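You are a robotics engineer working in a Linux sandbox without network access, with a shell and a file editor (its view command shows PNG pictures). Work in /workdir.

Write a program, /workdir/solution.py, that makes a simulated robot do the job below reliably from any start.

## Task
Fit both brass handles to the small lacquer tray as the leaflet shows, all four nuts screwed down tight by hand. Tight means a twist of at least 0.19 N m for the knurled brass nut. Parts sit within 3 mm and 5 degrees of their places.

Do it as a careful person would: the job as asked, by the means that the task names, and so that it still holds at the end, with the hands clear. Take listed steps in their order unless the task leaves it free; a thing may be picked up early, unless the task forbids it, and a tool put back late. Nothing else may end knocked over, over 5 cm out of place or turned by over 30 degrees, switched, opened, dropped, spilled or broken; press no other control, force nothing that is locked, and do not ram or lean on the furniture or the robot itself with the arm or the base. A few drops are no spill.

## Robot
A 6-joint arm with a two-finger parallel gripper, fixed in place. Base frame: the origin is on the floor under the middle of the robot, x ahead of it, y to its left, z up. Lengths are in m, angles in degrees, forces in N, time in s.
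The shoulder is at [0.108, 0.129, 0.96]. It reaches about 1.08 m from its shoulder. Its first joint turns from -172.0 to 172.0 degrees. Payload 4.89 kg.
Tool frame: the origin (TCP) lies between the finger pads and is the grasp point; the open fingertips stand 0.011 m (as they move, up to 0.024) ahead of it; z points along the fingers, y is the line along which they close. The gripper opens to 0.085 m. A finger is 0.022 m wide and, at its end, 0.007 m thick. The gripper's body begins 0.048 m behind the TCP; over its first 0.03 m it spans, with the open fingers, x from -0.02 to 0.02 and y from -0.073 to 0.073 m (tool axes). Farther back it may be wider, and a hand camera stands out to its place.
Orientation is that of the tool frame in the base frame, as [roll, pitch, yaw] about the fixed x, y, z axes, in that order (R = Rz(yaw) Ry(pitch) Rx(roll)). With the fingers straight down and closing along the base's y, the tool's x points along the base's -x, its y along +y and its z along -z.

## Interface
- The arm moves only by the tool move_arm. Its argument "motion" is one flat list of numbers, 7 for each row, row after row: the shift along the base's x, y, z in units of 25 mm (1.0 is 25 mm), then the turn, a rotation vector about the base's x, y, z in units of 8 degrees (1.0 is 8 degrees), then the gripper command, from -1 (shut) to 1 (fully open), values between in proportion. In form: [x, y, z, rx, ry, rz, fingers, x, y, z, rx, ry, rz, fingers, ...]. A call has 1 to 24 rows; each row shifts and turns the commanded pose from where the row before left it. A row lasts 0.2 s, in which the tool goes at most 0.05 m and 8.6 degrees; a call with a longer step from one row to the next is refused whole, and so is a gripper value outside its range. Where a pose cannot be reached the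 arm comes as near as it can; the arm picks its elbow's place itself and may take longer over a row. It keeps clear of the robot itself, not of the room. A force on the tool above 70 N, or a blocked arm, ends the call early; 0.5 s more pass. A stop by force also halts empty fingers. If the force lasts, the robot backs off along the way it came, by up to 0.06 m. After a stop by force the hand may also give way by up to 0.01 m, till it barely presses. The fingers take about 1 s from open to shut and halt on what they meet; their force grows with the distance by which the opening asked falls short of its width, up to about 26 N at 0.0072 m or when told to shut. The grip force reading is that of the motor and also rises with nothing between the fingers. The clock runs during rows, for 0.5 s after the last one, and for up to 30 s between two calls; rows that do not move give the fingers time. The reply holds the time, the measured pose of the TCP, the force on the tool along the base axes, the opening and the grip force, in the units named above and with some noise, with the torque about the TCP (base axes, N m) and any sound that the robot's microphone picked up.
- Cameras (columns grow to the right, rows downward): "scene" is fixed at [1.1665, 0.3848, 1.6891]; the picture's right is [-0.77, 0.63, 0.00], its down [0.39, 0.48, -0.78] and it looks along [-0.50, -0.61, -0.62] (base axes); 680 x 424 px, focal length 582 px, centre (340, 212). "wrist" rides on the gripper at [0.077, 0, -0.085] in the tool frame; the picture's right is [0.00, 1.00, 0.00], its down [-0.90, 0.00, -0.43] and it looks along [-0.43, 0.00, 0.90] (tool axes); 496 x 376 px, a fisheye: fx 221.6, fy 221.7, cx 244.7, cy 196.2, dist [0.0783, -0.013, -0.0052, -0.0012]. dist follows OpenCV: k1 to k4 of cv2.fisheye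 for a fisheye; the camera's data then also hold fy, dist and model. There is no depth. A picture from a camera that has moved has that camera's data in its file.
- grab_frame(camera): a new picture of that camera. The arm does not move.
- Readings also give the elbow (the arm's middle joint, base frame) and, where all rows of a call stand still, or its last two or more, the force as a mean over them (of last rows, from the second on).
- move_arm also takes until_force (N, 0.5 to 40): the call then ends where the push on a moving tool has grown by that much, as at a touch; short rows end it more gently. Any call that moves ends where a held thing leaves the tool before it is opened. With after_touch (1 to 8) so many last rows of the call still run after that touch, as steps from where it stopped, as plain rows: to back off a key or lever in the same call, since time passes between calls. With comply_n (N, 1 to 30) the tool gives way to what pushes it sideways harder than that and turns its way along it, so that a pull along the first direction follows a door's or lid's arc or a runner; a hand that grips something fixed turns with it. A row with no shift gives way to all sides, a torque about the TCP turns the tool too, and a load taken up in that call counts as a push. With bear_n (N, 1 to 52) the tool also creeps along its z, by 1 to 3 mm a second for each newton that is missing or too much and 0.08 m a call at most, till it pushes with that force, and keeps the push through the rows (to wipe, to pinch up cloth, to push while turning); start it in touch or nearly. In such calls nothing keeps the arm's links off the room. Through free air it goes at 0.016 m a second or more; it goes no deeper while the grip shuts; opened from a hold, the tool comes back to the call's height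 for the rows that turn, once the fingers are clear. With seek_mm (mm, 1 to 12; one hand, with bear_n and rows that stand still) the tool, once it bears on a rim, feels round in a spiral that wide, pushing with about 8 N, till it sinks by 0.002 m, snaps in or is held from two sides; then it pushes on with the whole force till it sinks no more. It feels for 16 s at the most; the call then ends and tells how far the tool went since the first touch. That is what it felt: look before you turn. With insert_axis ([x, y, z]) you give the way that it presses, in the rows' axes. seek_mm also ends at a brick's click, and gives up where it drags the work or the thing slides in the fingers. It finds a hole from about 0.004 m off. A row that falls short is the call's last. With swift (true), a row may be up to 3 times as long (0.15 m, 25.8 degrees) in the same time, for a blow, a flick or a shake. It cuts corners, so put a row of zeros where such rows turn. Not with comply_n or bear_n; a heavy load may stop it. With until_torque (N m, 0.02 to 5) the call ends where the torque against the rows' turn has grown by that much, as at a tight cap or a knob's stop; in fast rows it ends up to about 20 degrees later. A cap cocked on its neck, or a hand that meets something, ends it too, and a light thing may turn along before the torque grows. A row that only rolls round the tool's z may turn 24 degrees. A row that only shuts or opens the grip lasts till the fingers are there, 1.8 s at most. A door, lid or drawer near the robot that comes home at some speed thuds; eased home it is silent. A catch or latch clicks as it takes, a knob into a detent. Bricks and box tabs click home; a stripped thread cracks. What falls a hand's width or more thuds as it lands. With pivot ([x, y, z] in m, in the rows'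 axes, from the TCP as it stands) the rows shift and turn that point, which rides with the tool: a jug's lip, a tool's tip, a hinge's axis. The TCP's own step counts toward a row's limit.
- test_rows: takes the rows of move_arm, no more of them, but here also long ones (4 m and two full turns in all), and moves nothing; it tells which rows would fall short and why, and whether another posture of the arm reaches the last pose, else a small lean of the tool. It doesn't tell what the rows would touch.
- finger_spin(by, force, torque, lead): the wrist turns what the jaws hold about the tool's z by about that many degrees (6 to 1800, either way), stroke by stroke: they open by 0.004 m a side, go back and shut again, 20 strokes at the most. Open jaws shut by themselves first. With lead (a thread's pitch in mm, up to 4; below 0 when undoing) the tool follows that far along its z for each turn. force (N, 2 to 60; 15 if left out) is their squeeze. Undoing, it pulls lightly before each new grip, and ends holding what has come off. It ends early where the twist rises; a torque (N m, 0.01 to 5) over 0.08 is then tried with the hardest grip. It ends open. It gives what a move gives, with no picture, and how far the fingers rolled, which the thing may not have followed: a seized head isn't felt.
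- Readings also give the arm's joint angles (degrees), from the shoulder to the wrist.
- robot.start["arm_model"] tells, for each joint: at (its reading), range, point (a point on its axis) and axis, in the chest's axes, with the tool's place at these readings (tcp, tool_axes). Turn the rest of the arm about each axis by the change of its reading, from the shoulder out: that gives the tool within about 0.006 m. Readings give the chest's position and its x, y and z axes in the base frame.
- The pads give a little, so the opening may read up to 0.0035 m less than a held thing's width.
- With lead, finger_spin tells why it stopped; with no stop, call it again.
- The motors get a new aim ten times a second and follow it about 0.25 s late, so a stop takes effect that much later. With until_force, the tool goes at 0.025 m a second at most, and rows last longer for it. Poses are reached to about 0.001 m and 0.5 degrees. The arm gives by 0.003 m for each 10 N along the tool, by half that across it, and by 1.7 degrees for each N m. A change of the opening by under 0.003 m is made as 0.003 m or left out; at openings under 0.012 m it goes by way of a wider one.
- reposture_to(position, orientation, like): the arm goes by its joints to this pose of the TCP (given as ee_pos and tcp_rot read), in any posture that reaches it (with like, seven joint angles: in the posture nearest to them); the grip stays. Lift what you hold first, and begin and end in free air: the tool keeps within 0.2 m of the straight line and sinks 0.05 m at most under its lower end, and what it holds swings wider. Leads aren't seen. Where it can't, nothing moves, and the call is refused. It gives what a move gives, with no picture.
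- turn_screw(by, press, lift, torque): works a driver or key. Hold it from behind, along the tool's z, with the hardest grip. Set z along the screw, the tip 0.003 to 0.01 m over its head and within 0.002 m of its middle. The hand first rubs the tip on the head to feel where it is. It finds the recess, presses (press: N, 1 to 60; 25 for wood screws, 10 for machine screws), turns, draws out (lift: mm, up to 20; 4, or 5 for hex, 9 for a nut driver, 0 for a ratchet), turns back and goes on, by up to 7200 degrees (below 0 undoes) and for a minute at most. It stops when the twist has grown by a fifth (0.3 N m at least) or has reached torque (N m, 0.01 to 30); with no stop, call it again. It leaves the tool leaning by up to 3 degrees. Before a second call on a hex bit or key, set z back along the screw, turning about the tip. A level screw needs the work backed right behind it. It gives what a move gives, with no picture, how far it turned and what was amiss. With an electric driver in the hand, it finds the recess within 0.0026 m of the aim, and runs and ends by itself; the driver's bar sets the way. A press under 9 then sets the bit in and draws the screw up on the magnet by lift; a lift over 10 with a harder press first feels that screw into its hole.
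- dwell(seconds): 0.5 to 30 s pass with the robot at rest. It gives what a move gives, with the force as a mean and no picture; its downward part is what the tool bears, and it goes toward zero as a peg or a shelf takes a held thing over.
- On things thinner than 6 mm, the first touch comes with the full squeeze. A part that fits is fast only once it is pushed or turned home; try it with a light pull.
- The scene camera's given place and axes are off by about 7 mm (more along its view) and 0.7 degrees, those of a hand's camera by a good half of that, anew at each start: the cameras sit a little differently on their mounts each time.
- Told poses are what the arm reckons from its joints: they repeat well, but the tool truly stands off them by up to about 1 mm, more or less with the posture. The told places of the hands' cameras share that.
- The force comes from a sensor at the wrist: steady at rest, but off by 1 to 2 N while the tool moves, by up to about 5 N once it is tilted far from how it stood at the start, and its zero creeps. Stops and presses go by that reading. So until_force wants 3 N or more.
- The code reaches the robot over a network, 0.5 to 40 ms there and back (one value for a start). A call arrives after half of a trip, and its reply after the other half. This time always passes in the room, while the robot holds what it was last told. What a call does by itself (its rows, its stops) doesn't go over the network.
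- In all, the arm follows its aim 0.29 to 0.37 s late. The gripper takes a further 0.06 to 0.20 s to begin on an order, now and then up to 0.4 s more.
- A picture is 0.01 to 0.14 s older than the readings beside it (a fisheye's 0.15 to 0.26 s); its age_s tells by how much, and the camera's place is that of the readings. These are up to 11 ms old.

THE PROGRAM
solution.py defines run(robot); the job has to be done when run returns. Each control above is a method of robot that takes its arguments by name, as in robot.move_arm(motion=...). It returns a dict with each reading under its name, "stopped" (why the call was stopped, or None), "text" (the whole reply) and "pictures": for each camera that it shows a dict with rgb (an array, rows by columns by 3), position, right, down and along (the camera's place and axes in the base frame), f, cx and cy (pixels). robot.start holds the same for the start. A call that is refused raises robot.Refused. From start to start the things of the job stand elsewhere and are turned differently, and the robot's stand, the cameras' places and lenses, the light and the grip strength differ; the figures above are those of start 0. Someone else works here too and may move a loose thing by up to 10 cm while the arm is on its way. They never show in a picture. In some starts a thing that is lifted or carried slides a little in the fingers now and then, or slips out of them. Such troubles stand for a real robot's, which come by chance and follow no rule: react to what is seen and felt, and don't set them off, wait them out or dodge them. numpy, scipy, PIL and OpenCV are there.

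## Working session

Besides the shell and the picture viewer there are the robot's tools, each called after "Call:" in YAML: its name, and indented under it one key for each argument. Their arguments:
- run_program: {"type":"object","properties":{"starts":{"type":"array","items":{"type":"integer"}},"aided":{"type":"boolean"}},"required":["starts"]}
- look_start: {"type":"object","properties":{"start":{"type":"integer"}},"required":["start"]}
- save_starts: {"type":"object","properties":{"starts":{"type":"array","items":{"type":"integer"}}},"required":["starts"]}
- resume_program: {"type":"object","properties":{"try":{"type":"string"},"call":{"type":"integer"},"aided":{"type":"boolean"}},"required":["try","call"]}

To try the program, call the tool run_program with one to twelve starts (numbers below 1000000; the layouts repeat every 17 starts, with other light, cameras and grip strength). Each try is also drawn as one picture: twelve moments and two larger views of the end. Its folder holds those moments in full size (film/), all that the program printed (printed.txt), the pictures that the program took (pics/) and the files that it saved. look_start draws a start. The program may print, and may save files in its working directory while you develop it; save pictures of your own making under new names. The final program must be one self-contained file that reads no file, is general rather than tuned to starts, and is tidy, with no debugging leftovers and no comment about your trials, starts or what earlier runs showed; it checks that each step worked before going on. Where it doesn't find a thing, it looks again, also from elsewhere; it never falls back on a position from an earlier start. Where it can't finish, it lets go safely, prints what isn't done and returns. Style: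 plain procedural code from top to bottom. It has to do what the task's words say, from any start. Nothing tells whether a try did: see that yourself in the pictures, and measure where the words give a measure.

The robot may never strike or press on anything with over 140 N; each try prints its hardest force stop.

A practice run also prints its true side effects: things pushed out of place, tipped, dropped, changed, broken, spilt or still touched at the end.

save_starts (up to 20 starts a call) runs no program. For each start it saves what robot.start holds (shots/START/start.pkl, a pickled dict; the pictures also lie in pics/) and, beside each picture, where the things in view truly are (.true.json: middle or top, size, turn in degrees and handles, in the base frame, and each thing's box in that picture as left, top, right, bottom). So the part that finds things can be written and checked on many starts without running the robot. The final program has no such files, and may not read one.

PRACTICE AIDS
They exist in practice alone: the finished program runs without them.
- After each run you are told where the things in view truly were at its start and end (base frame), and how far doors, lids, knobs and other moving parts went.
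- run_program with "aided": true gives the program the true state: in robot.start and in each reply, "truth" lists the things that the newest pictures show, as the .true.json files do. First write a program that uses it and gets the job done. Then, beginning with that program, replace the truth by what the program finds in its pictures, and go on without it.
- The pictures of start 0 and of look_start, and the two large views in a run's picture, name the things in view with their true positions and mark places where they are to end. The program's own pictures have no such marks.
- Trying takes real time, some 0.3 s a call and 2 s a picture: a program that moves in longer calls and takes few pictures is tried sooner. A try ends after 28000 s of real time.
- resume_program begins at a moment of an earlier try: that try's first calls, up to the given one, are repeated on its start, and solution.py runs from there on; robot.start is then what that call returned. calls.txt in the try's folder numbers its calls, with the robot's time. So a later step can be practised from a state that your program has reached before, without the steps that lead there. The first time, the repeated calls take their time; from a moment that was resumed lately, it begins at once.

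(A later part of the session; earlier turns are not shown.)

View /workdir/a.png

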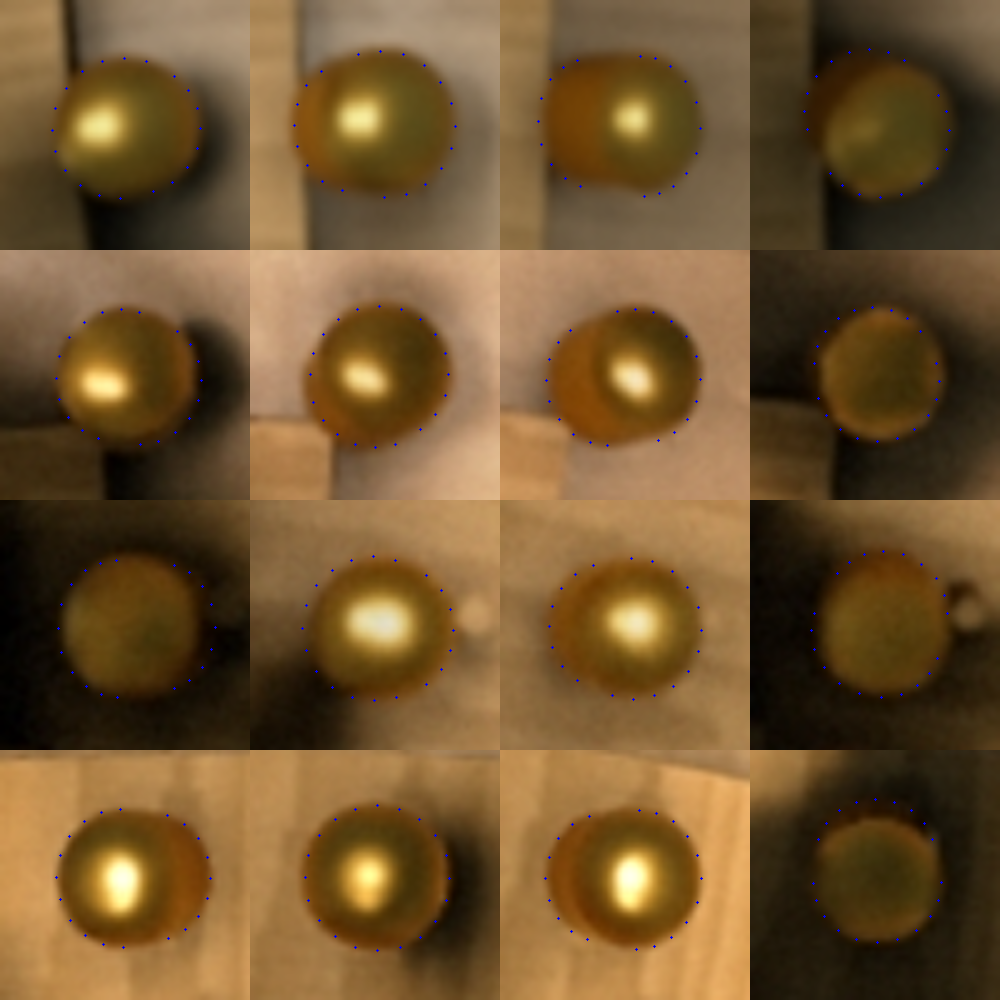

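```bash
cd /workdir && ls && cat geo.py && cat collect.py
```

```text
a.png
b.png
ba.py
ba2.py
c.png
cal0.npy
cal14.npy
cal2.npy
collect.py
fing.py
geo.py
lib0.py
lib1.py
m0.png
m1.png
m2.png
mont.py
pics
runs
shots
solution.py
start0
t.py
t3.py
t4.py
tcal_017_start1.npy
tcal_017_start12.npy
tcal_018_start0.npy
tcal_018_start10.npy
tcal_018_start14.npy
tcal_018_start15.npy
tcal_018_start2.npy
tcal_018_start9.npy
truth_tab.py
v1.py
v2.py
v3.py
import numpy as np, cv2, pickle
from scipy.spatial.transform import Rotation as Rot
from scipy.optimize import least_squares
def mkcam(p,corr=None):
    R=np.column_stack([p['right'],p['down'],p['along']]); u,_,vt=np.linalg.svd(R); R=u@vt
    c=dict(pos=np.array(p['position'],float),R=R,f=p['f'],fy=p.get('fy',p['f']),cx=p['cx'],cy=p['cy'],k=p.get('dist'),rgb=p['rgb'])
    return c if corr is None else shifted(c,corr)
def shifted(c,x):
    d=dict(c); d['pos']=c['pos']+c['R']@x[:3]; d['R']=c['R']@Rot.from_rotvec(x[3:6]).as_matrix()
    if len(x)>6: d['f']=c['f']*(1+x[6]); d['fy']=c['fy']*(1+x[6])
    return d
def project(c,P):
    q=(np.asarray(P)-c['pos'])@c['R']
    if c['k'] is None: s=1/np.maximum(q[...,2],1e-6)
    else:
        r=np.hypot(q[...,0],q[...,1])+1e-12; t=np.minimum(np.arctan2(r,q[...,2]),1.4); t2=t*t; k=c['k']
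        s=t*(1+t2*(k[0]+t2*(k[1]+t2*(k[2]+t2*k[3]))))/r
    return np.stack([c['cx']+c['f']*s*q[...,0],c['cy']+c['fy']*s*q[...,1]],-1)
def rays(c,uv):
    uv=np.asarray(uv,float); x=(uv[...,0]-c['cx'])/c['f']; y=(uv[...,1]-c['cy'])/c['fy']
    d=np.hypot(x,y)+1e-12
    if c['k'] is None: t=np.arctan(d)
    else:
        t=d.copy(); k=c['k']
        for _ in range(8):
            t2=t*t; t=d/(1+t2*(k[0]+t2*(k[1]+t2*(k[2]+t2*k[3]))))
    return np.stack([np.sin(t)*x/d,np.sin(t)*y/d,np.cos(t)],-1)@c['R'].T
def hit(c,uv,z):
    d=rays(c,uv); return c['pos']+d*((z-c['pos'][2])/d[...,2])[...,None]
def topview(c,img,ctr,half,res,z,interp=cv2.INTER_LINEAR):
    n=int(2*half/res); g=(np.arange(n)-(n-1)/2)*res
    X,Y=np.meshgrid(ctr[0]+g,ctr[1]-g)
    uv=project(c,np.stack([X,Y,np.full_like(X,z)],-1)).astype(np.float32)
    return cv2.remap(img,uv[...,0],uv[...,1],interp),uv
def load(d):
    return pickle.load(open(f'{d}/log.pkl','rb'))
def toolpose(r):
    return np.array(r['ee_pos']),Rot.from_euler('xyz',r['tcp_rot'],degrees=True).as_matrix()
import numpy as np, pickle
from scipy.spatial.transform import Rotation as Rot
NOW={}
LOG=[]
def wrap(a): return (a+180)%360-180
def hand(yaw,lean=0): return (Rot.from_euler('xyz',[180,0,yaw],degrees=True)*Rot.from_euler('y',lean,degrees=True)).as_matrix()
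def note(r):
    NOW.update(r); NOW['p']=np.array(r['ee_pos']); NOW['R']=Rot.from_euler('xyz',r['tcp_rot'],degrees=True).as_matrix(); return r
def easy_yaw(p):
    x,y=p[0]-.06,p[1]
    return np.degrees(np.arctan2(y,x)-np.arcsin(min(1,.134/np.hypot(x,y))))+180
def rows_to(poses,step=.045):
    p0,R0=NOW['p'],NOW['R']; rows=[]
    for p,yaw,lean,w in poses:
        y0=np.degrees(np.arctan2(R0[1,0],R0[0,0])); l0=np.degrees(np.arcsin(R0[2,0]))
        y0=easy_yaw(p0)+wrap(y0-easy_yaw(p0)); y1=easy_yaw(p)+wrap(yaw-easy_yaw(p))
        n=max(1,int(np.ceil(max(np.linalg.norm(p-p0)/step,np.hypot(y1-y0,lean-l0)/7.5))))
        for k in range(1,n+1):
            R=hand(y0+(y1-y0)*k/n,l0+(lean-l0)*k/n)
            rows.append([*((p-p0)/n/.025),*(Rot.from_matrix(R@R0.T).as_rotvec(degrees=True)/8),2*w/.085-1]); R0=R
        p0=p
    return rows
def go(robot,p,yaw,lean=0,w=.085,step=.045,hold=0):
    rows=rows_to([(np.array(p),yaw,lean,w)],step); rows+=[[0]*6+[rows[-1][-1]]]*hold
    for i in range(0,len(rows),24): note(robot.move_arm(motion=[float(x) for q in rows[i:i+24] for x in q]))
    if np.linalg.norm(NOW['p']-p)>.004: print('short',np.round(p,3),NOW['p'],yaw,lean,NOW['stopped'])
def reachable(robot,p,yaw,lean):
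    rows=rows_to([(np.array(p),yaw,lean,.04)],.1)
    r=robot.test_rows(motion=[float(x) for q in rows[:24] for x in q])
    return 'would fall short' not in r
def pic(robot,tag,**kw):
    q=robot.grab_frame(camera='wrist')
    LOG.append(dict(tag=tag,pic=q['pictures']['wrist'],r={k:NOW[k] for k in ('ee_pos','tcp_rot','opening','joint angles')},**kw))
def run(robot):
    note(robot.start)
    T=robot.start['truth']; T=T['things'] if isinstance(T,dict) else T
    t=[t for t in T if t['name']=='small lacquer tray'][0]; c=np.array([*t['centre'][:2],0]); a=t['yaw']
    v=np.array([-np.sin(np.radians(a)),np.cos(np.radians(a)),0]); v*=-np.sign(v@c); u=np.cross(v,[0,0,1]); U=np.degrees(np.arctan2(u[1],u[0])); Z=np.array([0,0,1.])
    e=easy_yaw(c)
    go(robot,c+1.05*Z,e,hold=2); pic(robot,'high')
    for d in (135,45,-45,-135): go(robot,c+.90*Z,e+d,hold=2); pic(robot,'cal')
    for d in (-135,-45,45,135): go(robot,c+.07*u+1.0*Z,e+d,hold=2); pic(robot,'cal')
    cam=np.array([.0768,0,-.0845])
    for su,sv in ((-1,1),(-1,-1),(1,-1),(1,1)):
        s=c+su*.163*u+sv*.103*v
        go(robot,c+.93*Z,U+(180 if su<0 else 90))
        if su<0:
            ok=[(l,d) for l in (0,15,25,35,45) for d in (-60,-40,-20,0,20,40) if reachable(robot,s+.853*Z-hand(U+180+d,l)@[-.011*(l>0),0,.0225],U+180+d,l)]
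            print(sv,{l:[d for q,d in ok if q==l] for l in (0,15,25,35,45)})
        yaw=U+(180 if su<0 else 90)
        for lean in (0,25,35):
            p=s+(1.0+.0005*lean)*Z-hand(yaw,lean)@cam
            if reachable(robot,p,yaw,lean): break
        go(robot,p,yaw,lean,hold=2); pic(robot,'stud',s=s)
    for sv,us in ((.075,(.2,.31,.42,.53)),(-.075,(.53,.42,.31,.2))):
        for k in us:
            go(robot,c+(k-.077)*u+sv*v+.95*Z,U,hold=2); pic(robot,'survey')
    T=robot.grab_frame(camera='scene')['truth']; T=T['things'] if isinstance(T,dict) else T
    for i,t in enumerate(T):
        if t['name'] in ('brass post','knurled brass nut'):
            yaw=U+(90 if i%2 else 0); R=hand(yaw)
            for o in ((-.077,.08),(-.077,0),(-.077,-.08),(0,0)):
                go(robot,np.array([*t['centre'][:2],.90])+R@[*o,0],yaw,hold=2); pic(robot,'close',i=i)
        if t['name']=='brass handle bar':
            for o in (.103,-.103):
                go(robot,np.array([*t['centre'][:2],.90])+(o-.077)*v,U+90,hold=2); pic(robot,'bar',i=i)
    pickle.dump(dict(log=LOG,truth=T,c=c,u=u,v=v),open('log.pkl','wb'))
```

```bash
cd /workdir && cat v1.py v2.py v3.py
```

```text
from geo import *
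def flat(cam, image, middle, half, cell, z):
    steps=(np.arange(int(2*half/cell))+.5)*cell-half
    x,y=np.meshgrid(middle[0]+steps,middle[1]+steps)
    pts=np.stack([x,y,np.full_like(x,z)],-1)
    uv=project(cam,pts).astype(np.float32)
    h,w=image.shape[:2]
    seen=(uv[...,0]>1)&(uv[...,0]<w-2)&(uv[...,1]>1)&(uv[...,1]<h-2)&((pts-cam['pos'])@cam['R'][:,2]>0)
    if cam['k'] is not None:
        seen&=(np.hypot(uv[...,0]-cam['cx'],uv[...,1]-cam['cy'])<225)&((uv[...,1]<216)|((abs(uv[...,0]-cam['cx'])<55)&(uv[...,1]<305)))
    return cv2.remap(image,uv[...,0],uv[...,1],cv2.INTER_LINEAR),seen,pts
def spot_tray(cam):
    cell=.005
    top,seen,pts=flat(cam,cam['rgb'].astype(np.float32),(0,0),1.0,cell,.785)
    warm=np.clip((top[...,0]-top[...,2])/50,0,1); lum=top.max(2)
    dark=np.clip((110-lum)/60,0,1)
    g=np.arange(-50,51)*cell; x,y=np.meshgrid(g,g); best=[]
    for a in np.radians(np.arange(0,180,3)):
        out=np.maximum(abs(x*np.cos(a)+y*np.sin(a))-.18,abs(y*np.cos(a)-x*np.sin(a))-.12)
        rim=((out<-.003)&(out>-.03)).astype(np.float32); ring=((out>.012)&(out<.035)).astype(np.float32); ins=(out<-.003).astype(np.float32)
        f=lambda m,k:cv2.filter2D((m*seen).astype(np.float32),-1,k/k.sum(),borderType=cv2.BORDER_CONSTANT)
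        s=f(dark,rim)*f(1-warm,ins)*f((1-dark)*(.5+.5*warm),ring)
        s[np.hypot(pts[...,0],pts[...,1])>.9]=0
        j,i=np.unravel_index(s.argmax(),s.shape); best.append((s[j,i],*pts[j,i,:2],a))
    return sorted(best)[::-1]
if __name__=='__main__':
    from truth_tab import truth
    import time
    for s in range(17):
        d=pickle.load(open(f'shots/{s}/start.pkl','rb')); t=truth(s)[0]; t0=time.time()
        b=spot_tray(mkcam(d['pictures']['scene'])); e=np.array(b[0][1:3])-t['centre'][:2]
        o=[q[0] for q in b if np.hypot(q[1]-b[0][1],q[2]-b[0][2])>.15]
        print(s,round(b[0][0],2),(e*1000).round(),round((np.degrees(b[0][3])-t['yaw']+90)%180-90),np.round(o[:1],2),round(time.time()-t0,1))
from v1 import *
import glob,time,sys
DS=['017_start1','017_start12','018_start0','018_start2','018_start9','018_start10','018_start14','018_start15']
UP=np.array([0,0,1.])
def unit(a): return np.array([np.cos(a),np.sin(a),0])
def clear(cam,uv):
    du=uv[...,0]-cam['cx']; v=uv[...,1]
    return (np.hypot(du,v-cam['cy'])<232)&(v>3)&((v<216)|((abs(du)<55)&(v<305)))
def sample(img,uv):
    uv=uv.astype(np.float32); s=uv.shape[:-1]; uv=uv.reshape(-1,s[-1],2)
    return cv2.remap(img,uv[...,0],uv[...,1],cv2.INTER_CUBIC).reshape(*s,*img.shape[2:])
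K=1.0
def rim_points(cam,tray,reach):
    img=cv2.GaussianBlur(cam['rgb'][...,0]-K*cam['rgb'][...,2].astype(np.float32),(0,0),.7)
    mid=np.array([*tray[:2],.7975]); out=[]
    offs=np.linspace(-reach,reach,61)
    for side in range(4):
        n,t=unit(tray[2]+side*np.pi/2),unit(tray[2]+(side+1)*np.pi/2); a,b=(.1796,.1196)[side%2],(.1196,.1796)[side%2]
        if (cam['pos']-mid)@n>a-.005: continue
        pts=mid+a*n+np.arange(.012-b,b-.012,.006)[:,None,None]*t+offs[:,None]*n
        uv=project(cam,pts); g=np.gradient(sample(img,uv),axis=1); k=g[:,2:-2].argmax(1)+2
        for i in np.flatnonzero(clear(cam,uv).all(1)):
            w=np.maximum(g[i]-.5*g[i,k[i]],0)*(np.linalg.norm(uv[i]-uv[i,k[i]],axis=1)<2.5)
            if g[i,k[i]]/np.linalg.norm(uv[i,1]-uv[i,0])>4: out.append([*(w@uv[i]/w.sum()),side])
    return np.array(out).reshape(-1,3)
def fit_tray(cams,tray,free=True):
    x=np.r_[tray,np.zeros(6)]
    def miss(x):
        out=[x[3:]/[.004,.004,.004,.01,.01,.01]*(.3 if free else 1e3)]
        for cam,e in zip(cams,E):
            c=shifted(cam,x[3:]); p=hit(c,e[:,:2],.7975); a=x[2]+e[:,2]*np.pi/2
            d=(p[:,0]-x[0])*np.cos(a)+(p[:,1]-x[1])*np.sin(a)-np.where(e[:,2]%2,.1196,.1796)
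            out.append(d*c['f']/np.linalg.norm(p-c['pos'],axis=1)**2*(c['pos'][2]-.7975))
        return np.concatenate(out)
    for reach,sc in ((.02,3),(.008,1),(.004,.3),(.004,.3)):
        E=[rim_points(shifted(c,x[3:]),x[:3],reach) for c in cams]
        r=least_squares(miss,x,loss='cauchy',f_scale=sc,x_scale=[.001,.001,.005]+[.001]*3+[.005]*3); x=r.x
    return x,r.fun[6:]
if __name__=='__main__':
  T=np.array([[0,-.902,-.431],[1,0,0],[0,-.431,.902]])
  for K in (1.,):
    for d in DS:
        D=load('runs/'+d); cams=[mkcam(l['pic']) for l in D['log'] if l['tag']=='cal']; t0=time.time()
        a=np.arctan2(D['u'][1],D['u'][0])
        x,e=fit_tray(cams,[D['c'][0]+.006,D['c'][1]-.005,a+.03])
        print(K,d,((x[:2]-D['c'][:2])*1000).round(1),np.degrees(x[2]-a).round(2),'t',(T@x[3:6]*1000).round(1),np.degrees(x[6:]).round(2),len(e),np.median(abs(e)).round(2),(abs(e)<.7).mean().round(2),round(time.time()-t0,1))
        if K==1: np.save(f'tcal_{d}.npy',x)
  for s in (0,2,14): x=np.load(f'cal{s}.npy'); print(s,(T@x[:3]*1000).round(1),np.degrees(x[3:6]).round(2))
from v2 import *
RINGS={'post':np.array([[-.02,.009],[.02,.009]]),
       'nut':np.array([[-.012,.0128],[.0045,.0128],[.0085,.0098],[.0115,.004]])}
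RNG=np.random.default_rng(0)
P=dict(e=4,ey=.25,eg=.3,h=2e-4,m=.27,s=.10,k=.10)
def disc(d): return cv2.getStructuringElement(cv2.MORPH_ELLIPSE,(int(d)|1,int(d)|1))
def brassiness(cam):
    rgb=cv2.GaussianBlur(cam['rgb'].astype(np.float32),(0,0),.7)+6
    r,g,b=np.ascontiguousarray(np.log(rgb).transpose(2,0,1))
    yellow=2*g-r-b
    v,u=np.indices(r.shape); seen=clear(cam,np.stack([u,v],-1))
    wood=seen&(r-b>.45)&(r-g>.15)&(rgb[...,0]>60)&(rgb[...,0]<250)
    level=np.median(yellow[wood]); shade=np.clip(np.median(r[wood])-r,0,1.5)
    score=np.clip((yellow-level-P['m']-P['k']*shade)/P['s'],-1,1)
    score[r-g<-.02]=-1
    mm=cam['f']/(cam['pos'][2]-.79)/1000
    peak=cv2.morphologyEx(g,cv2.MORPH_TOPHAT,disc(24*mm))
    glint=np.minimum(np.minimum((peak-.13)/.05,(.13-r+g)/.04),(g-np.median(g[wood])-.15)/.05)
    cam['brass']=(np.maximum(score,np.clip(glint,-1,1))*seen).astype(np.float32)
    cam['hole']=np.clip(cv2.morphologyEx(r,cv2.MORPH_BLACKHAT,disc(11*mm))/.8,0,1)*seen
    cam['green']=((g-r>.25)&(g-b>.2)&seen).astype(np.float32)
    cam['edge']=np.dstack([cv2.Sobel(f,-1,*d)/8 for f in (yellow/P['ey'],g/P['eg']) for d in ((1,0),(0,1))])
    return cam['brass'].copy()
def outline(cam,kind,mid,axis):
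    rings=RINGS[kind]
    e1=np.cross(axis,[.31,.53,.79]); e1/=np.linalg.norm(e1,axis=1,keepdims=True); e2=np.cross(axis,e1)
    ctr=mid[:,None]+axis[:,None]*rings[:,:1]
    c=project(cam,ctr); a,b=(project(cam,ctr+e[:,None]*rings[:,1:])-c for e in (e1,e2))
    t=np.arange(20)*np.pi/10; n=np.array([np.cos(t),np.sin(t)])
    an,bn=a@n,b@n; w=np.hypot(an,bn)+1e-9
    pts=c[:,:,None]+(an/w)[...,None]*a[:,:,None]+(bn/w)[...,None]*b[:,:,None]
    return np.take_along_axis(pts,(c@n+w).argmax(1)[:,None,:,None],1)[:,0]
def cover(cams,sums,kind,mid,axis):
    total=0
    for cam,s in zip(cams,sums):
        p=outline(cam,kind,mid,axis); d=np.roll(p,-1,1)-p
        q=(p[:,:,None]+d[:,:,None]*((np.arange(6)+.5)/6)[:,None]).astype(np.float32).reshape(len(p),-1,2)
        f=cv2.remap(s,q[...,0]-.5,q[...,1],cv2.INTER_LINEAR,borderMode=cv2.BORDER_REPLICATE).reshape(len(p),-1,6).mean(2)
        total=total+(f*d[...,1]).sum(1)
        e=cv2.remap(cam['edge'],q[...,0],q[...,1],cv2.INTER_LINEAR).reshape(len(p),-1,6,2,2); size=np.linalg.norm(d,axis=2)[...,None]+1e-6
        e=(e[...,1]*d[:,:,None,None,0]-e[...,0]*d[:,:,None,None,1])/size[...,None]
        e=np.hypot(np.maximum(e[...,0],0),e[...,1])
        total+=P['e']*(np.tanh(e)*size*clear(cam,q).reshape(e.shape)).mean(2).sum(1)
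        for sign in (-1,1)[:1+(kind=='post')]:
            end=mid+sign*axis*-RINGS[kind][0,0]; look=cam['pos']-end; far=np.linalg.norm(look,axis=1)
            facing=np.clip(sign*(look*axis).sum(1)/far-.2,0,1); uv=project(cam,end)
            total+=P['h']*facing*(cam['f']/far)**2*(sample(cam['hole'].astype(np.float32),uv[None])[0]-.35)*clear(cam,uv)
    return total
def depth(kind,axis):
    r=RINGS[kind]; return (r[:,1]*np.sqrt(np.maximum(0,1-axis[:,2:]**2))-r[:,0]*axis[:,2:]).max(1)
def fit_part(cams,maps,spot):
    use=[i for i,c in enumerate(cams) if clear(c,project(c,np.array([*spot,.78])))]
    if len(use)<2: return None
    cams=[cams[i] for i in use]; sums=[np.cumsum(maps[i],1) for i in use]; out=[]
    sums=[s-s[:,[int(project(c,np.array([*spot,.78]))[0])]] for c,s in zip(cams,sums)]
    for kind in RINGS:
        n=500
        x=np.c_[spot+RNG.normal(0,.004,(n,2)),RNG.uniform(.76,.768,n),RNG.normal(0,1,(n,3))]; x[:60,3:]=[0,0,1]
        for k in range(10):
            x[:,3:]/=np.linalg.norm(x[:,3:],axis=1,keepdims=True); x[:,2]=x[:,2].clip(.759,.775)
            mid=x[:,:3]+depth(kind,x[:,3:])[:,None]*UP
            s=cover(cams,sums,kind,mid,x[:,3:]); best=np.argsort(-s)[:25]
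            part=dict(kind=kind,mid=mid[best[0]],axis=x[best[0],3:],foot=x[best[0],2],score=s[best[0]])
            x=np.r_[x[best],np.repeat(x[best],8,0)+RNG.normal(0,.75**k,(200,6))*[.002,.002,.002,.25,.25,.25]]
        area=sum(cv2.contourArea(outline(c,kind,part['mid'][None],part['axis'][None])[0].astype(np.float32)) for c in cams)
        part['fill']=part['score']/area; part['n']=len(cams); out.append(part)
    out.sort(key=lambda p:-p['score']); out[0]['ratio']=out[1]['score']/max(out[0]['score'],1)
    return out[0]
def blank(cams,maps,pts):
    for c,m in zip(cams,maps):
        hull=cv2.convexHull(project(c,pts).round().astype(np.int32)); mask=cv2.dilate(cv2.fillConvexPoly(np.zeros(m.shape,np.uint8),hull,1),np.ones((3,3)))
        m[mask>0]=np.minimum(m[mask>0],0)
def mean_view(cams,maps,mid,half,z,cell=.002):
    tops=[flat(c,m,mid,half,cell,z) for c,m in zip(cams,maps)]
    n=sum(t[1] for t in tops)
    return np.where(n>=2,sum(t[0]*t[1] for t in tops)/np.maximum(n,1),-1).astype(np.float32),tops[0][2]
def find_bars(cams,maps,mid,half):
    top,pts=mean_view(cams,maps,mid,half,.785); g=np.arange(-65,66)*.002; x,y=np.meshgrid(g,g); found=[]
    for a in np.radians(np.arange(0,180,1.5)):
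        out=np.maximum(abs(x*np.cos(a)+y*np.sin(a))-.115,abs(y*np.cos(a)-x*np.sin(a))-.009)
        body=np.clip(.5-out/.002,0,1); ring=((out>.006)&(out<.012))*1.
        s=cv2.filter2D(top,-1,body/body.sum()-.5*ring/ring.sum(),borderType=cv2.BORDER_REPLICATE)
        for j,i in np.argwhere((s>.8)&(s==cv2.dilate(s,np.ones((9,9))))): found.append((s[j,i],pts[j,i],a))
    bars=[]
    for s,p,a in sorted(found,key=lambda f:-f[0]):
        if all(abs((p-b['mid'])@np.cross(UP,b['axis']))>.016 or np.linalg.norm(p-b['mid'])>.2 for b in bars): bars.append(dict(kind='bar',mid=p-.002*UP,axis=unit(a),score=s))
    return bars
def solid(part):
    a=part['axis']; e1=np.cross(a,[.01,.02,1]); e1/=np.linalg.norm(e1); e2=np.cross(a,e1)
    if part['kind']=='bar': return np.array([part['mid']+l*a+w*e1+h*e2 for l in np.linspace(-.116,.116,9) for w in(-.01,.01) for h in(-.005,.005)])
    return np.array([part['mid']+l*a+r*(np.cos(t)*e1+np.sin(t)*e2) for l,r in RINGS[part['kind']] for t in np.arange(12)*np.pi/6])
def hide_sponge(cams,maps,mid,half):
    top,pts=mean_view(cams,[c['green'] for c in cams],mid,half+.1,.792)
    n,label,stats,_=cv2.connectedComponentsWithStats((top>.6).astype(np.uint8))
    for k in range(1,n):
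        if stats[k,4]>150:
            edge=cv2.convexHull(pts[label==k][:,:2].astype(np.float32))[:,0]
            blank(cams,maps,np.array([[*p,z] for p in edge for z in (.76,.792)]))
def find_parts(cams,mid,half):
    maps=[brassiness(c) for c in cams]
    hide_sponge(cams,maps,mid,half)
    parts=find_bars(cams,maps,mid,half)
    for b in parts:
        pts=solid(b)
        for k in range(8): blank(cams,maps,pts[4*k:4*k+8])
    tried=[]; rej=[]
    for _ in range(20):
        top,pts=mean_view(cams,maps,mid,half,.778); top=cv2.GaussianBlur(top,(0,0),2.5)
        for t in tried: top[np.linalg.norm(pts[...,:2]-t,axis=2)<.015]=-1
        j,i=np.unravel_index(top.argmax(),top.shape)
        if top[j,i]<.1: break
        tried.append(pts[j,i,:2]); p=fit_part(cams,maps,tried[-1])
        if p: p['peak']=top[j,i]
        if p and p['fill']>.35: parts.append(p); blank(cams,maps,solid(p))
        elif p: rej.append(p)
    return parts,rej
def report(parts,rej,T,verbose=False):
    T=[t for t in T if t['name'] in('brass post','knurled brass nut','brass handle bar')]; used=set(); s=''
    for t in T:
        d=[np.linalg.norm(p['mid']-t['centre']) for p in parts]; k=int(np.argmin(d)); p=parts[k]
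        if d[k]>.012 or p['kind'] not in t['name']: s+=f" MISS {t['name']} {t['centre']} {p['kind']} {d[k]:.3f};"; continue
        used.add(k); tilt=np.degrees(np.arccos(p['axis'][2]))
        if p['kind']=='post': tilt=min(tilt,180-tilt)
        if p['kind']=='bar': s+=f" b{d[k]*1000:.0f}/{p['score']:.2f}"
        else: s+=f" {p['kind'][0]}{d[k]*1000:.1f}/{tilt:.0f}"+(f"({t['tilt']})" if t['tilt'] else '')+f"/{p['fill']:.2f}/{p['ratio']:.2f}".replace('0.','.')
    for k,p in enumerate(parts):
        if k not in used: s+=f" EXTRA {p['kind']} {p['mid'].round(3)} {p.get('fill',p['score']):.2f};"
    return s+' rej '+str([round(float(p['fill']),2) for p in rej])
```

```bash
cd /workdir && cat lib1.py t3.py t4.py truth_tab.py mont.py; ls runs
```

```text
import numpy as np, time, pickle
from scipy.spatial.transform import Rotation as Rot
def down(yaw,tilt=0):
    return Rot.from_euler('xyz',[180,0,yaw],degrees=True).as_matrix()@Rot.from_euler('y',tilt,degrees=True).as_matrix()
S={'g':1}
def pose(r):
    return np.array(r['ee_pos']), Rot.from_euler('xyz',r['tcp_rot'],degrees=True).as_matrix()
def rows(p0,R0,p,R,g,step=0.045,astep=8.0,n=None):
    d=np.array(p)-p0; w=Rot.from_matrix(R@R0.T).as_rotvec(degrees=True)
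    n=n or max(1,int(np.ceil(max(np.linalg.norm(d)/step,np.linalg.norm(w)/astep))))
    return [list(d/n/0.025)+list(w/n/8)+[g] for _ in range(n)]
def show(tag,r):
    S['r']=r
    ex=[l for l in r['text'].split('\n') if not l.startswith(('t:','ee_pos','tcp_rot','ft_','opening','grasp_f','joint','elbow','chest'))]
    print(tag,r['t'],r['ee_pos'],r['tcp_rot'],r['ft_force'],r['ft_torque'],r['opening'],r['grasp_force'],' | '.join(ex))
    return r
def call(robot,tag,rr,**kw):
    for i in range(0,len(rr),24):
        r=robot.move_arm(motion=[float(x) for q in rr[i:i+24] for x in q],**kw)
    S['r']=r
    return show(tag,r) if tag else r
def G(w): return 2*w/0.085-1
def go(robot,p,R=None,g=None,tag='',step=0.045,hold=0,**kw):
    p0,R0=pose(S['r'])
    if g is not None:S['g']=g
    return call(robot,tag,rows(p0,R0,p,R0 if R is None else R,S['g'],step)+[[0]*6+[S['g']]]*hold,**kw)
def fine(robot,p,R,g=None,tag=''):
    go(robot,p,R,g,hold=2); return go(robot,p,R,g,tag,hold=2)
def grip(robot,g,tag='grip'):
    S['g']=g; return call(robot,tag,[[0]*6+[g]])
def still(robot,n,tag,**kw): return call(robot,tag,[[0]*6+[S['g']]]*n,**kw)
def snap(robot,cam='wrist'):
    return robot.grab_frame(camera=cam)
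def P(): return np.array(S['r']['ee_pos'])
LOG=[]
def pic(robot,tag):
    r=robot.dwell(seconds=.5); S['r']=r
    q=robot.grab_frame(camera='wrist')
    LOG.append(dict(tag=tag,pic=q['pictures']['wrist'],r={k:r[k] for k in ('ee_pos','tcp_rot','opening','joint angles')}))
def save(): pickle.dump(dict(log=LOG),open('log.pkl','wb'))
def settle(robot,p,R,tip=(0,0,.03),tol=.0003,n=6,atol=1.):
    tip=np.array(tip)
    for i in range(n):
        go(robot,p,R,hold=1)
        p0,R0=pose(S['r']); e=(p0+R0@tip-p-R@tip)
        a=Rot.from_matrix(R0@R.T).as_rotvec(degrees=True)
        if np.linalg.norm(e[:2])<tol and abs(a).max()<atol: break
    return i,(e*1000).round(1),a.round(2)
HEX=[(0,0)]+[(1.3*np.cos(a),1.3*np.sin(a)) for a in np.arange(6)*np.pi/3]+[(2.4*np.cos(a),2.4*np.sin(a)) for a in np.arange(12)*np.pi/6]
def pick(robot,q,z,R,w):
    go(robot,[*q,.92],R,G(w)); settle(robot,np.array([*q,z+.03]),R)
    go(robot,[*q,z],R,step=.01,hold=1); grip(robot,-1,''); go(robot,[*q,.93],R)
def tapin(robot,s,R,ztouch,zseat):
    for o in HEX:
        t=s+np.array(o)/1000
        settle(robot,np.array([*t,ztouch+.004]),R)
        r=call(robot,'',[[0,0,-.04,0,0,0,-1]]*10,until_force=3)
        print(np.round(o,1),r['ee_pos'],r['ft_force'],r['ft_torque'],bool(r['stopped']))
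        if not r['stopped']:
            n=int((P()[2]-zseat+.004)/.003)
            r=call(robot,'seat',[[0,0,-.12,0,0,0,-1]]*n,until_force=4)
            return t
        call(robot,'',[[0,0,(ztouch+.004-P()[2])/.025,0,0,0,-1]])
def track(robot,poses,tag='',**kw):
    p0,R0=pose(S['r']); rr=[]
    for p,R,g in poses:
        if p is None: rr.append([0]*6+[g])
        else: rr+=rows(p0,R0,p,R,g); p0,R0=np.array(p),R
        S['g']=g
    return call(robot,tag,rr,**kw)
import v3
from v3 import *
def cases():
    out=[]
    for d in DS:
        D=load('runs/'+d); x=np.load(f'tcal_{d}.npy')
        for i,t in enumerate(D['truth']):
            cams=[mkcam(l['pic'],x[3:]) for l in D['log'] if l['tag']=='close' and l['i']==i]
            if cams: out.append((d,t,cams,D['truth']))
    return out
def prep(t,cams,T):
    maps=[brassiness(c) for c in cams]; hide_sponge(cams,maps,t['centre'],.05)
    for o in T:
        if o['name']=='brass handle bar':
            pts=solid(dict(kind='bar',mid=np.array(o['centre']),axis=unit(np.radians(o['yaw']+90))))
            for k in range(8): blank(cams,maps,pts[4*k:4*k+8])
    return maps
def run(C,show=False):
    R=[]
    for d,t,cams,T in C:
        p=fit_part(cams,prep(t,cams,T),np.array(t['centre'][:2])+[.002,-.002])
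        tilt=np.degrees(np.arccos(p['axis'][2])); tilt=min(tilt,180-tilt) if p['kind']=='post' else tilt
        e=(p['mid']-t['centre'])*1000; R.append([p['kind']=='nut',p['kind'] in t['name'],*e,tilt-t['tilt']])
        if show and (np.hypot(*e[:2])>1.6 or abs(tilt-t['tilt'])>10 or not R[-1][1]): print('  ',d,p['kind'],t['centre'],e.round(1),round(tilt),t['tilt'])
    R=np.array(R)
    for k in (0,1):
        r=R[R[:,0]==k]; print(' ',('post','nut')[k],'wrong',int((1-r[:,1]).sum()),'xy',np.percentile(np.hypot(r[:,2],r[:,3]),[50,90,100]).round(1),'z',r[:,4].mean().round(1),r[:,4].std().round(1),'tilt',np.percentile(abs(r[:,5]),[50,90,100]).round(),end='')
    print()
if __name__=='__main__':
    C=cases()
    for a in sys.argv[1:]:
        exec(a); print(a); run(C,a==sys.argv[-1])
from t3 import *
from scipy.optimize import minimize
P['e']=1000; P['h']=0
C=[c for c in cases() if 'nut' in c[1]['name'] and c[1]['tilt']==0]
S=[]
for d,t,cams,T in C:
    maps=prep(t,cams,T); cams=[c for c in cams if clear(c,project(c,np.array(t['centre'])))]
    S.append((cams,[np.zeros_like(m) for m in maps],np.array([*t['centre'][:2],t['foot_top_z'][0]+.012])))
g=np.arange(-1.5,1.6,.25)/1000; G=np.array([[a,b,0] for a in g for b in g]); A=np.tile(UP,(len(G),1))
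def rings(x):
    t=np.radians([0,25,50,75]); 
    return np.array([[-.012+x[4]/1000,x[0]/1000]]+[[(x[1]+x[2]*np.sin(a))/1000,x[3]/1000*np.cos(a)] for a in t]+[[(x[5])/1000,x[0]/1000]])
def f(x):
    RINGS['nut']=rings(x); return -sum(cover(c,s,'nut',m+G,A).max() for c,s,m in S)/1e5
x0=np.array([12.8,4.5,7,12.5,0,4.5]); print(f(x0))
for x0 in (x0,np.array([12.5,0,11.5,12,0,2])):
    r=minimize(f,x0,method='Nelder-Mead',options=dict(maxfev=170,initial_simplex=np.r_[[x0],x0+np.diag([.4,1.5,1.5,.6,1,1.5])])); print(r.x.round(2),r.fun)
import json,glob,sys,numpy as np
def truth(s):
    return json.load(open(glob.glob(f'shots/{s}/pics/*scene*.true.json')[0]))['things']
def j1(p): return np.degrees(np.arctan2(p[1],p[0]-.06)-np.arcsin(.134/np.hypot(p[0]-.06,p[1])))
if __name__=='__main__':
  for s in range(17):
    T=truth(s); t=[t for t in T if 'tray' in t['name']][0]
    a=np.radians(t['yaw']); e1=np.array([np.cos(a),np.sin(a)]); e2=np.array([-e1[1],e1[0]]); c=np.array(t['centre'][:2])
    if e1[0]<0:e1=-e1
    if e2[1]<0:e2=-e2
    bx=min(b['centre'][0] for b in T if 'bar' in b['name'])
    P=[c-.163*e1+k*.103*e2 for k in (1,0,-1)]
    print(s,c,t['yaw'],' '.join(f'({p[0]:.3f},{p[1]:.3f}) {j1(p):.0f}' for p in P),'gap',round(bx-.024-max((c+.18*e1+k*.12*e2)[0] for k in (1,-1)),3))
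import sys,cv2,numpy as np,glob
# usage: mont.py out scale cols files...
out,sc,cols=sys.argv[1],float(sys.argv[2]),int(sys.argv[3])
fs=sys.argv[4:]
ims=[]
for f in fs:
    im=cv2.resize(cv2.imread(f),None,fx=sc,fy=sc,interpolation=cv2.INTER_CUBIC if sc>1 else cv2.INTER_AREA)
    cv2.putText(im,f.split('/')[-1][:-4],(5,15),0,0.5,(0,255,255),1)
    ims.append(im)
h=max(i.shape[0] for i in ims);w=max(i.shape[1] for i in ims)
ims=[cv2.copyMakeBorder(i,0,h-i.shape[0],0,w-i.shape[1],0) for i in ims]
while len(ims)%cols: ims.append(ims[0]*0)
cv2.imwrite(out,np.vstack([np.hstack(ims[i:i+cols]) for i in range(0,len(ims),cols)]))
002_start0
003_start0
004_start0
004_start14
004_start2
005_start14
006_start12
007_start0
008_start0
009_start0
010_start0
011_start0
012_start0
013_start0
014_start0
015_start0
016_start4
017_start1
017_start12
018_start0
018_start10
018_start14
018_start15
018_start2
018_start9
```

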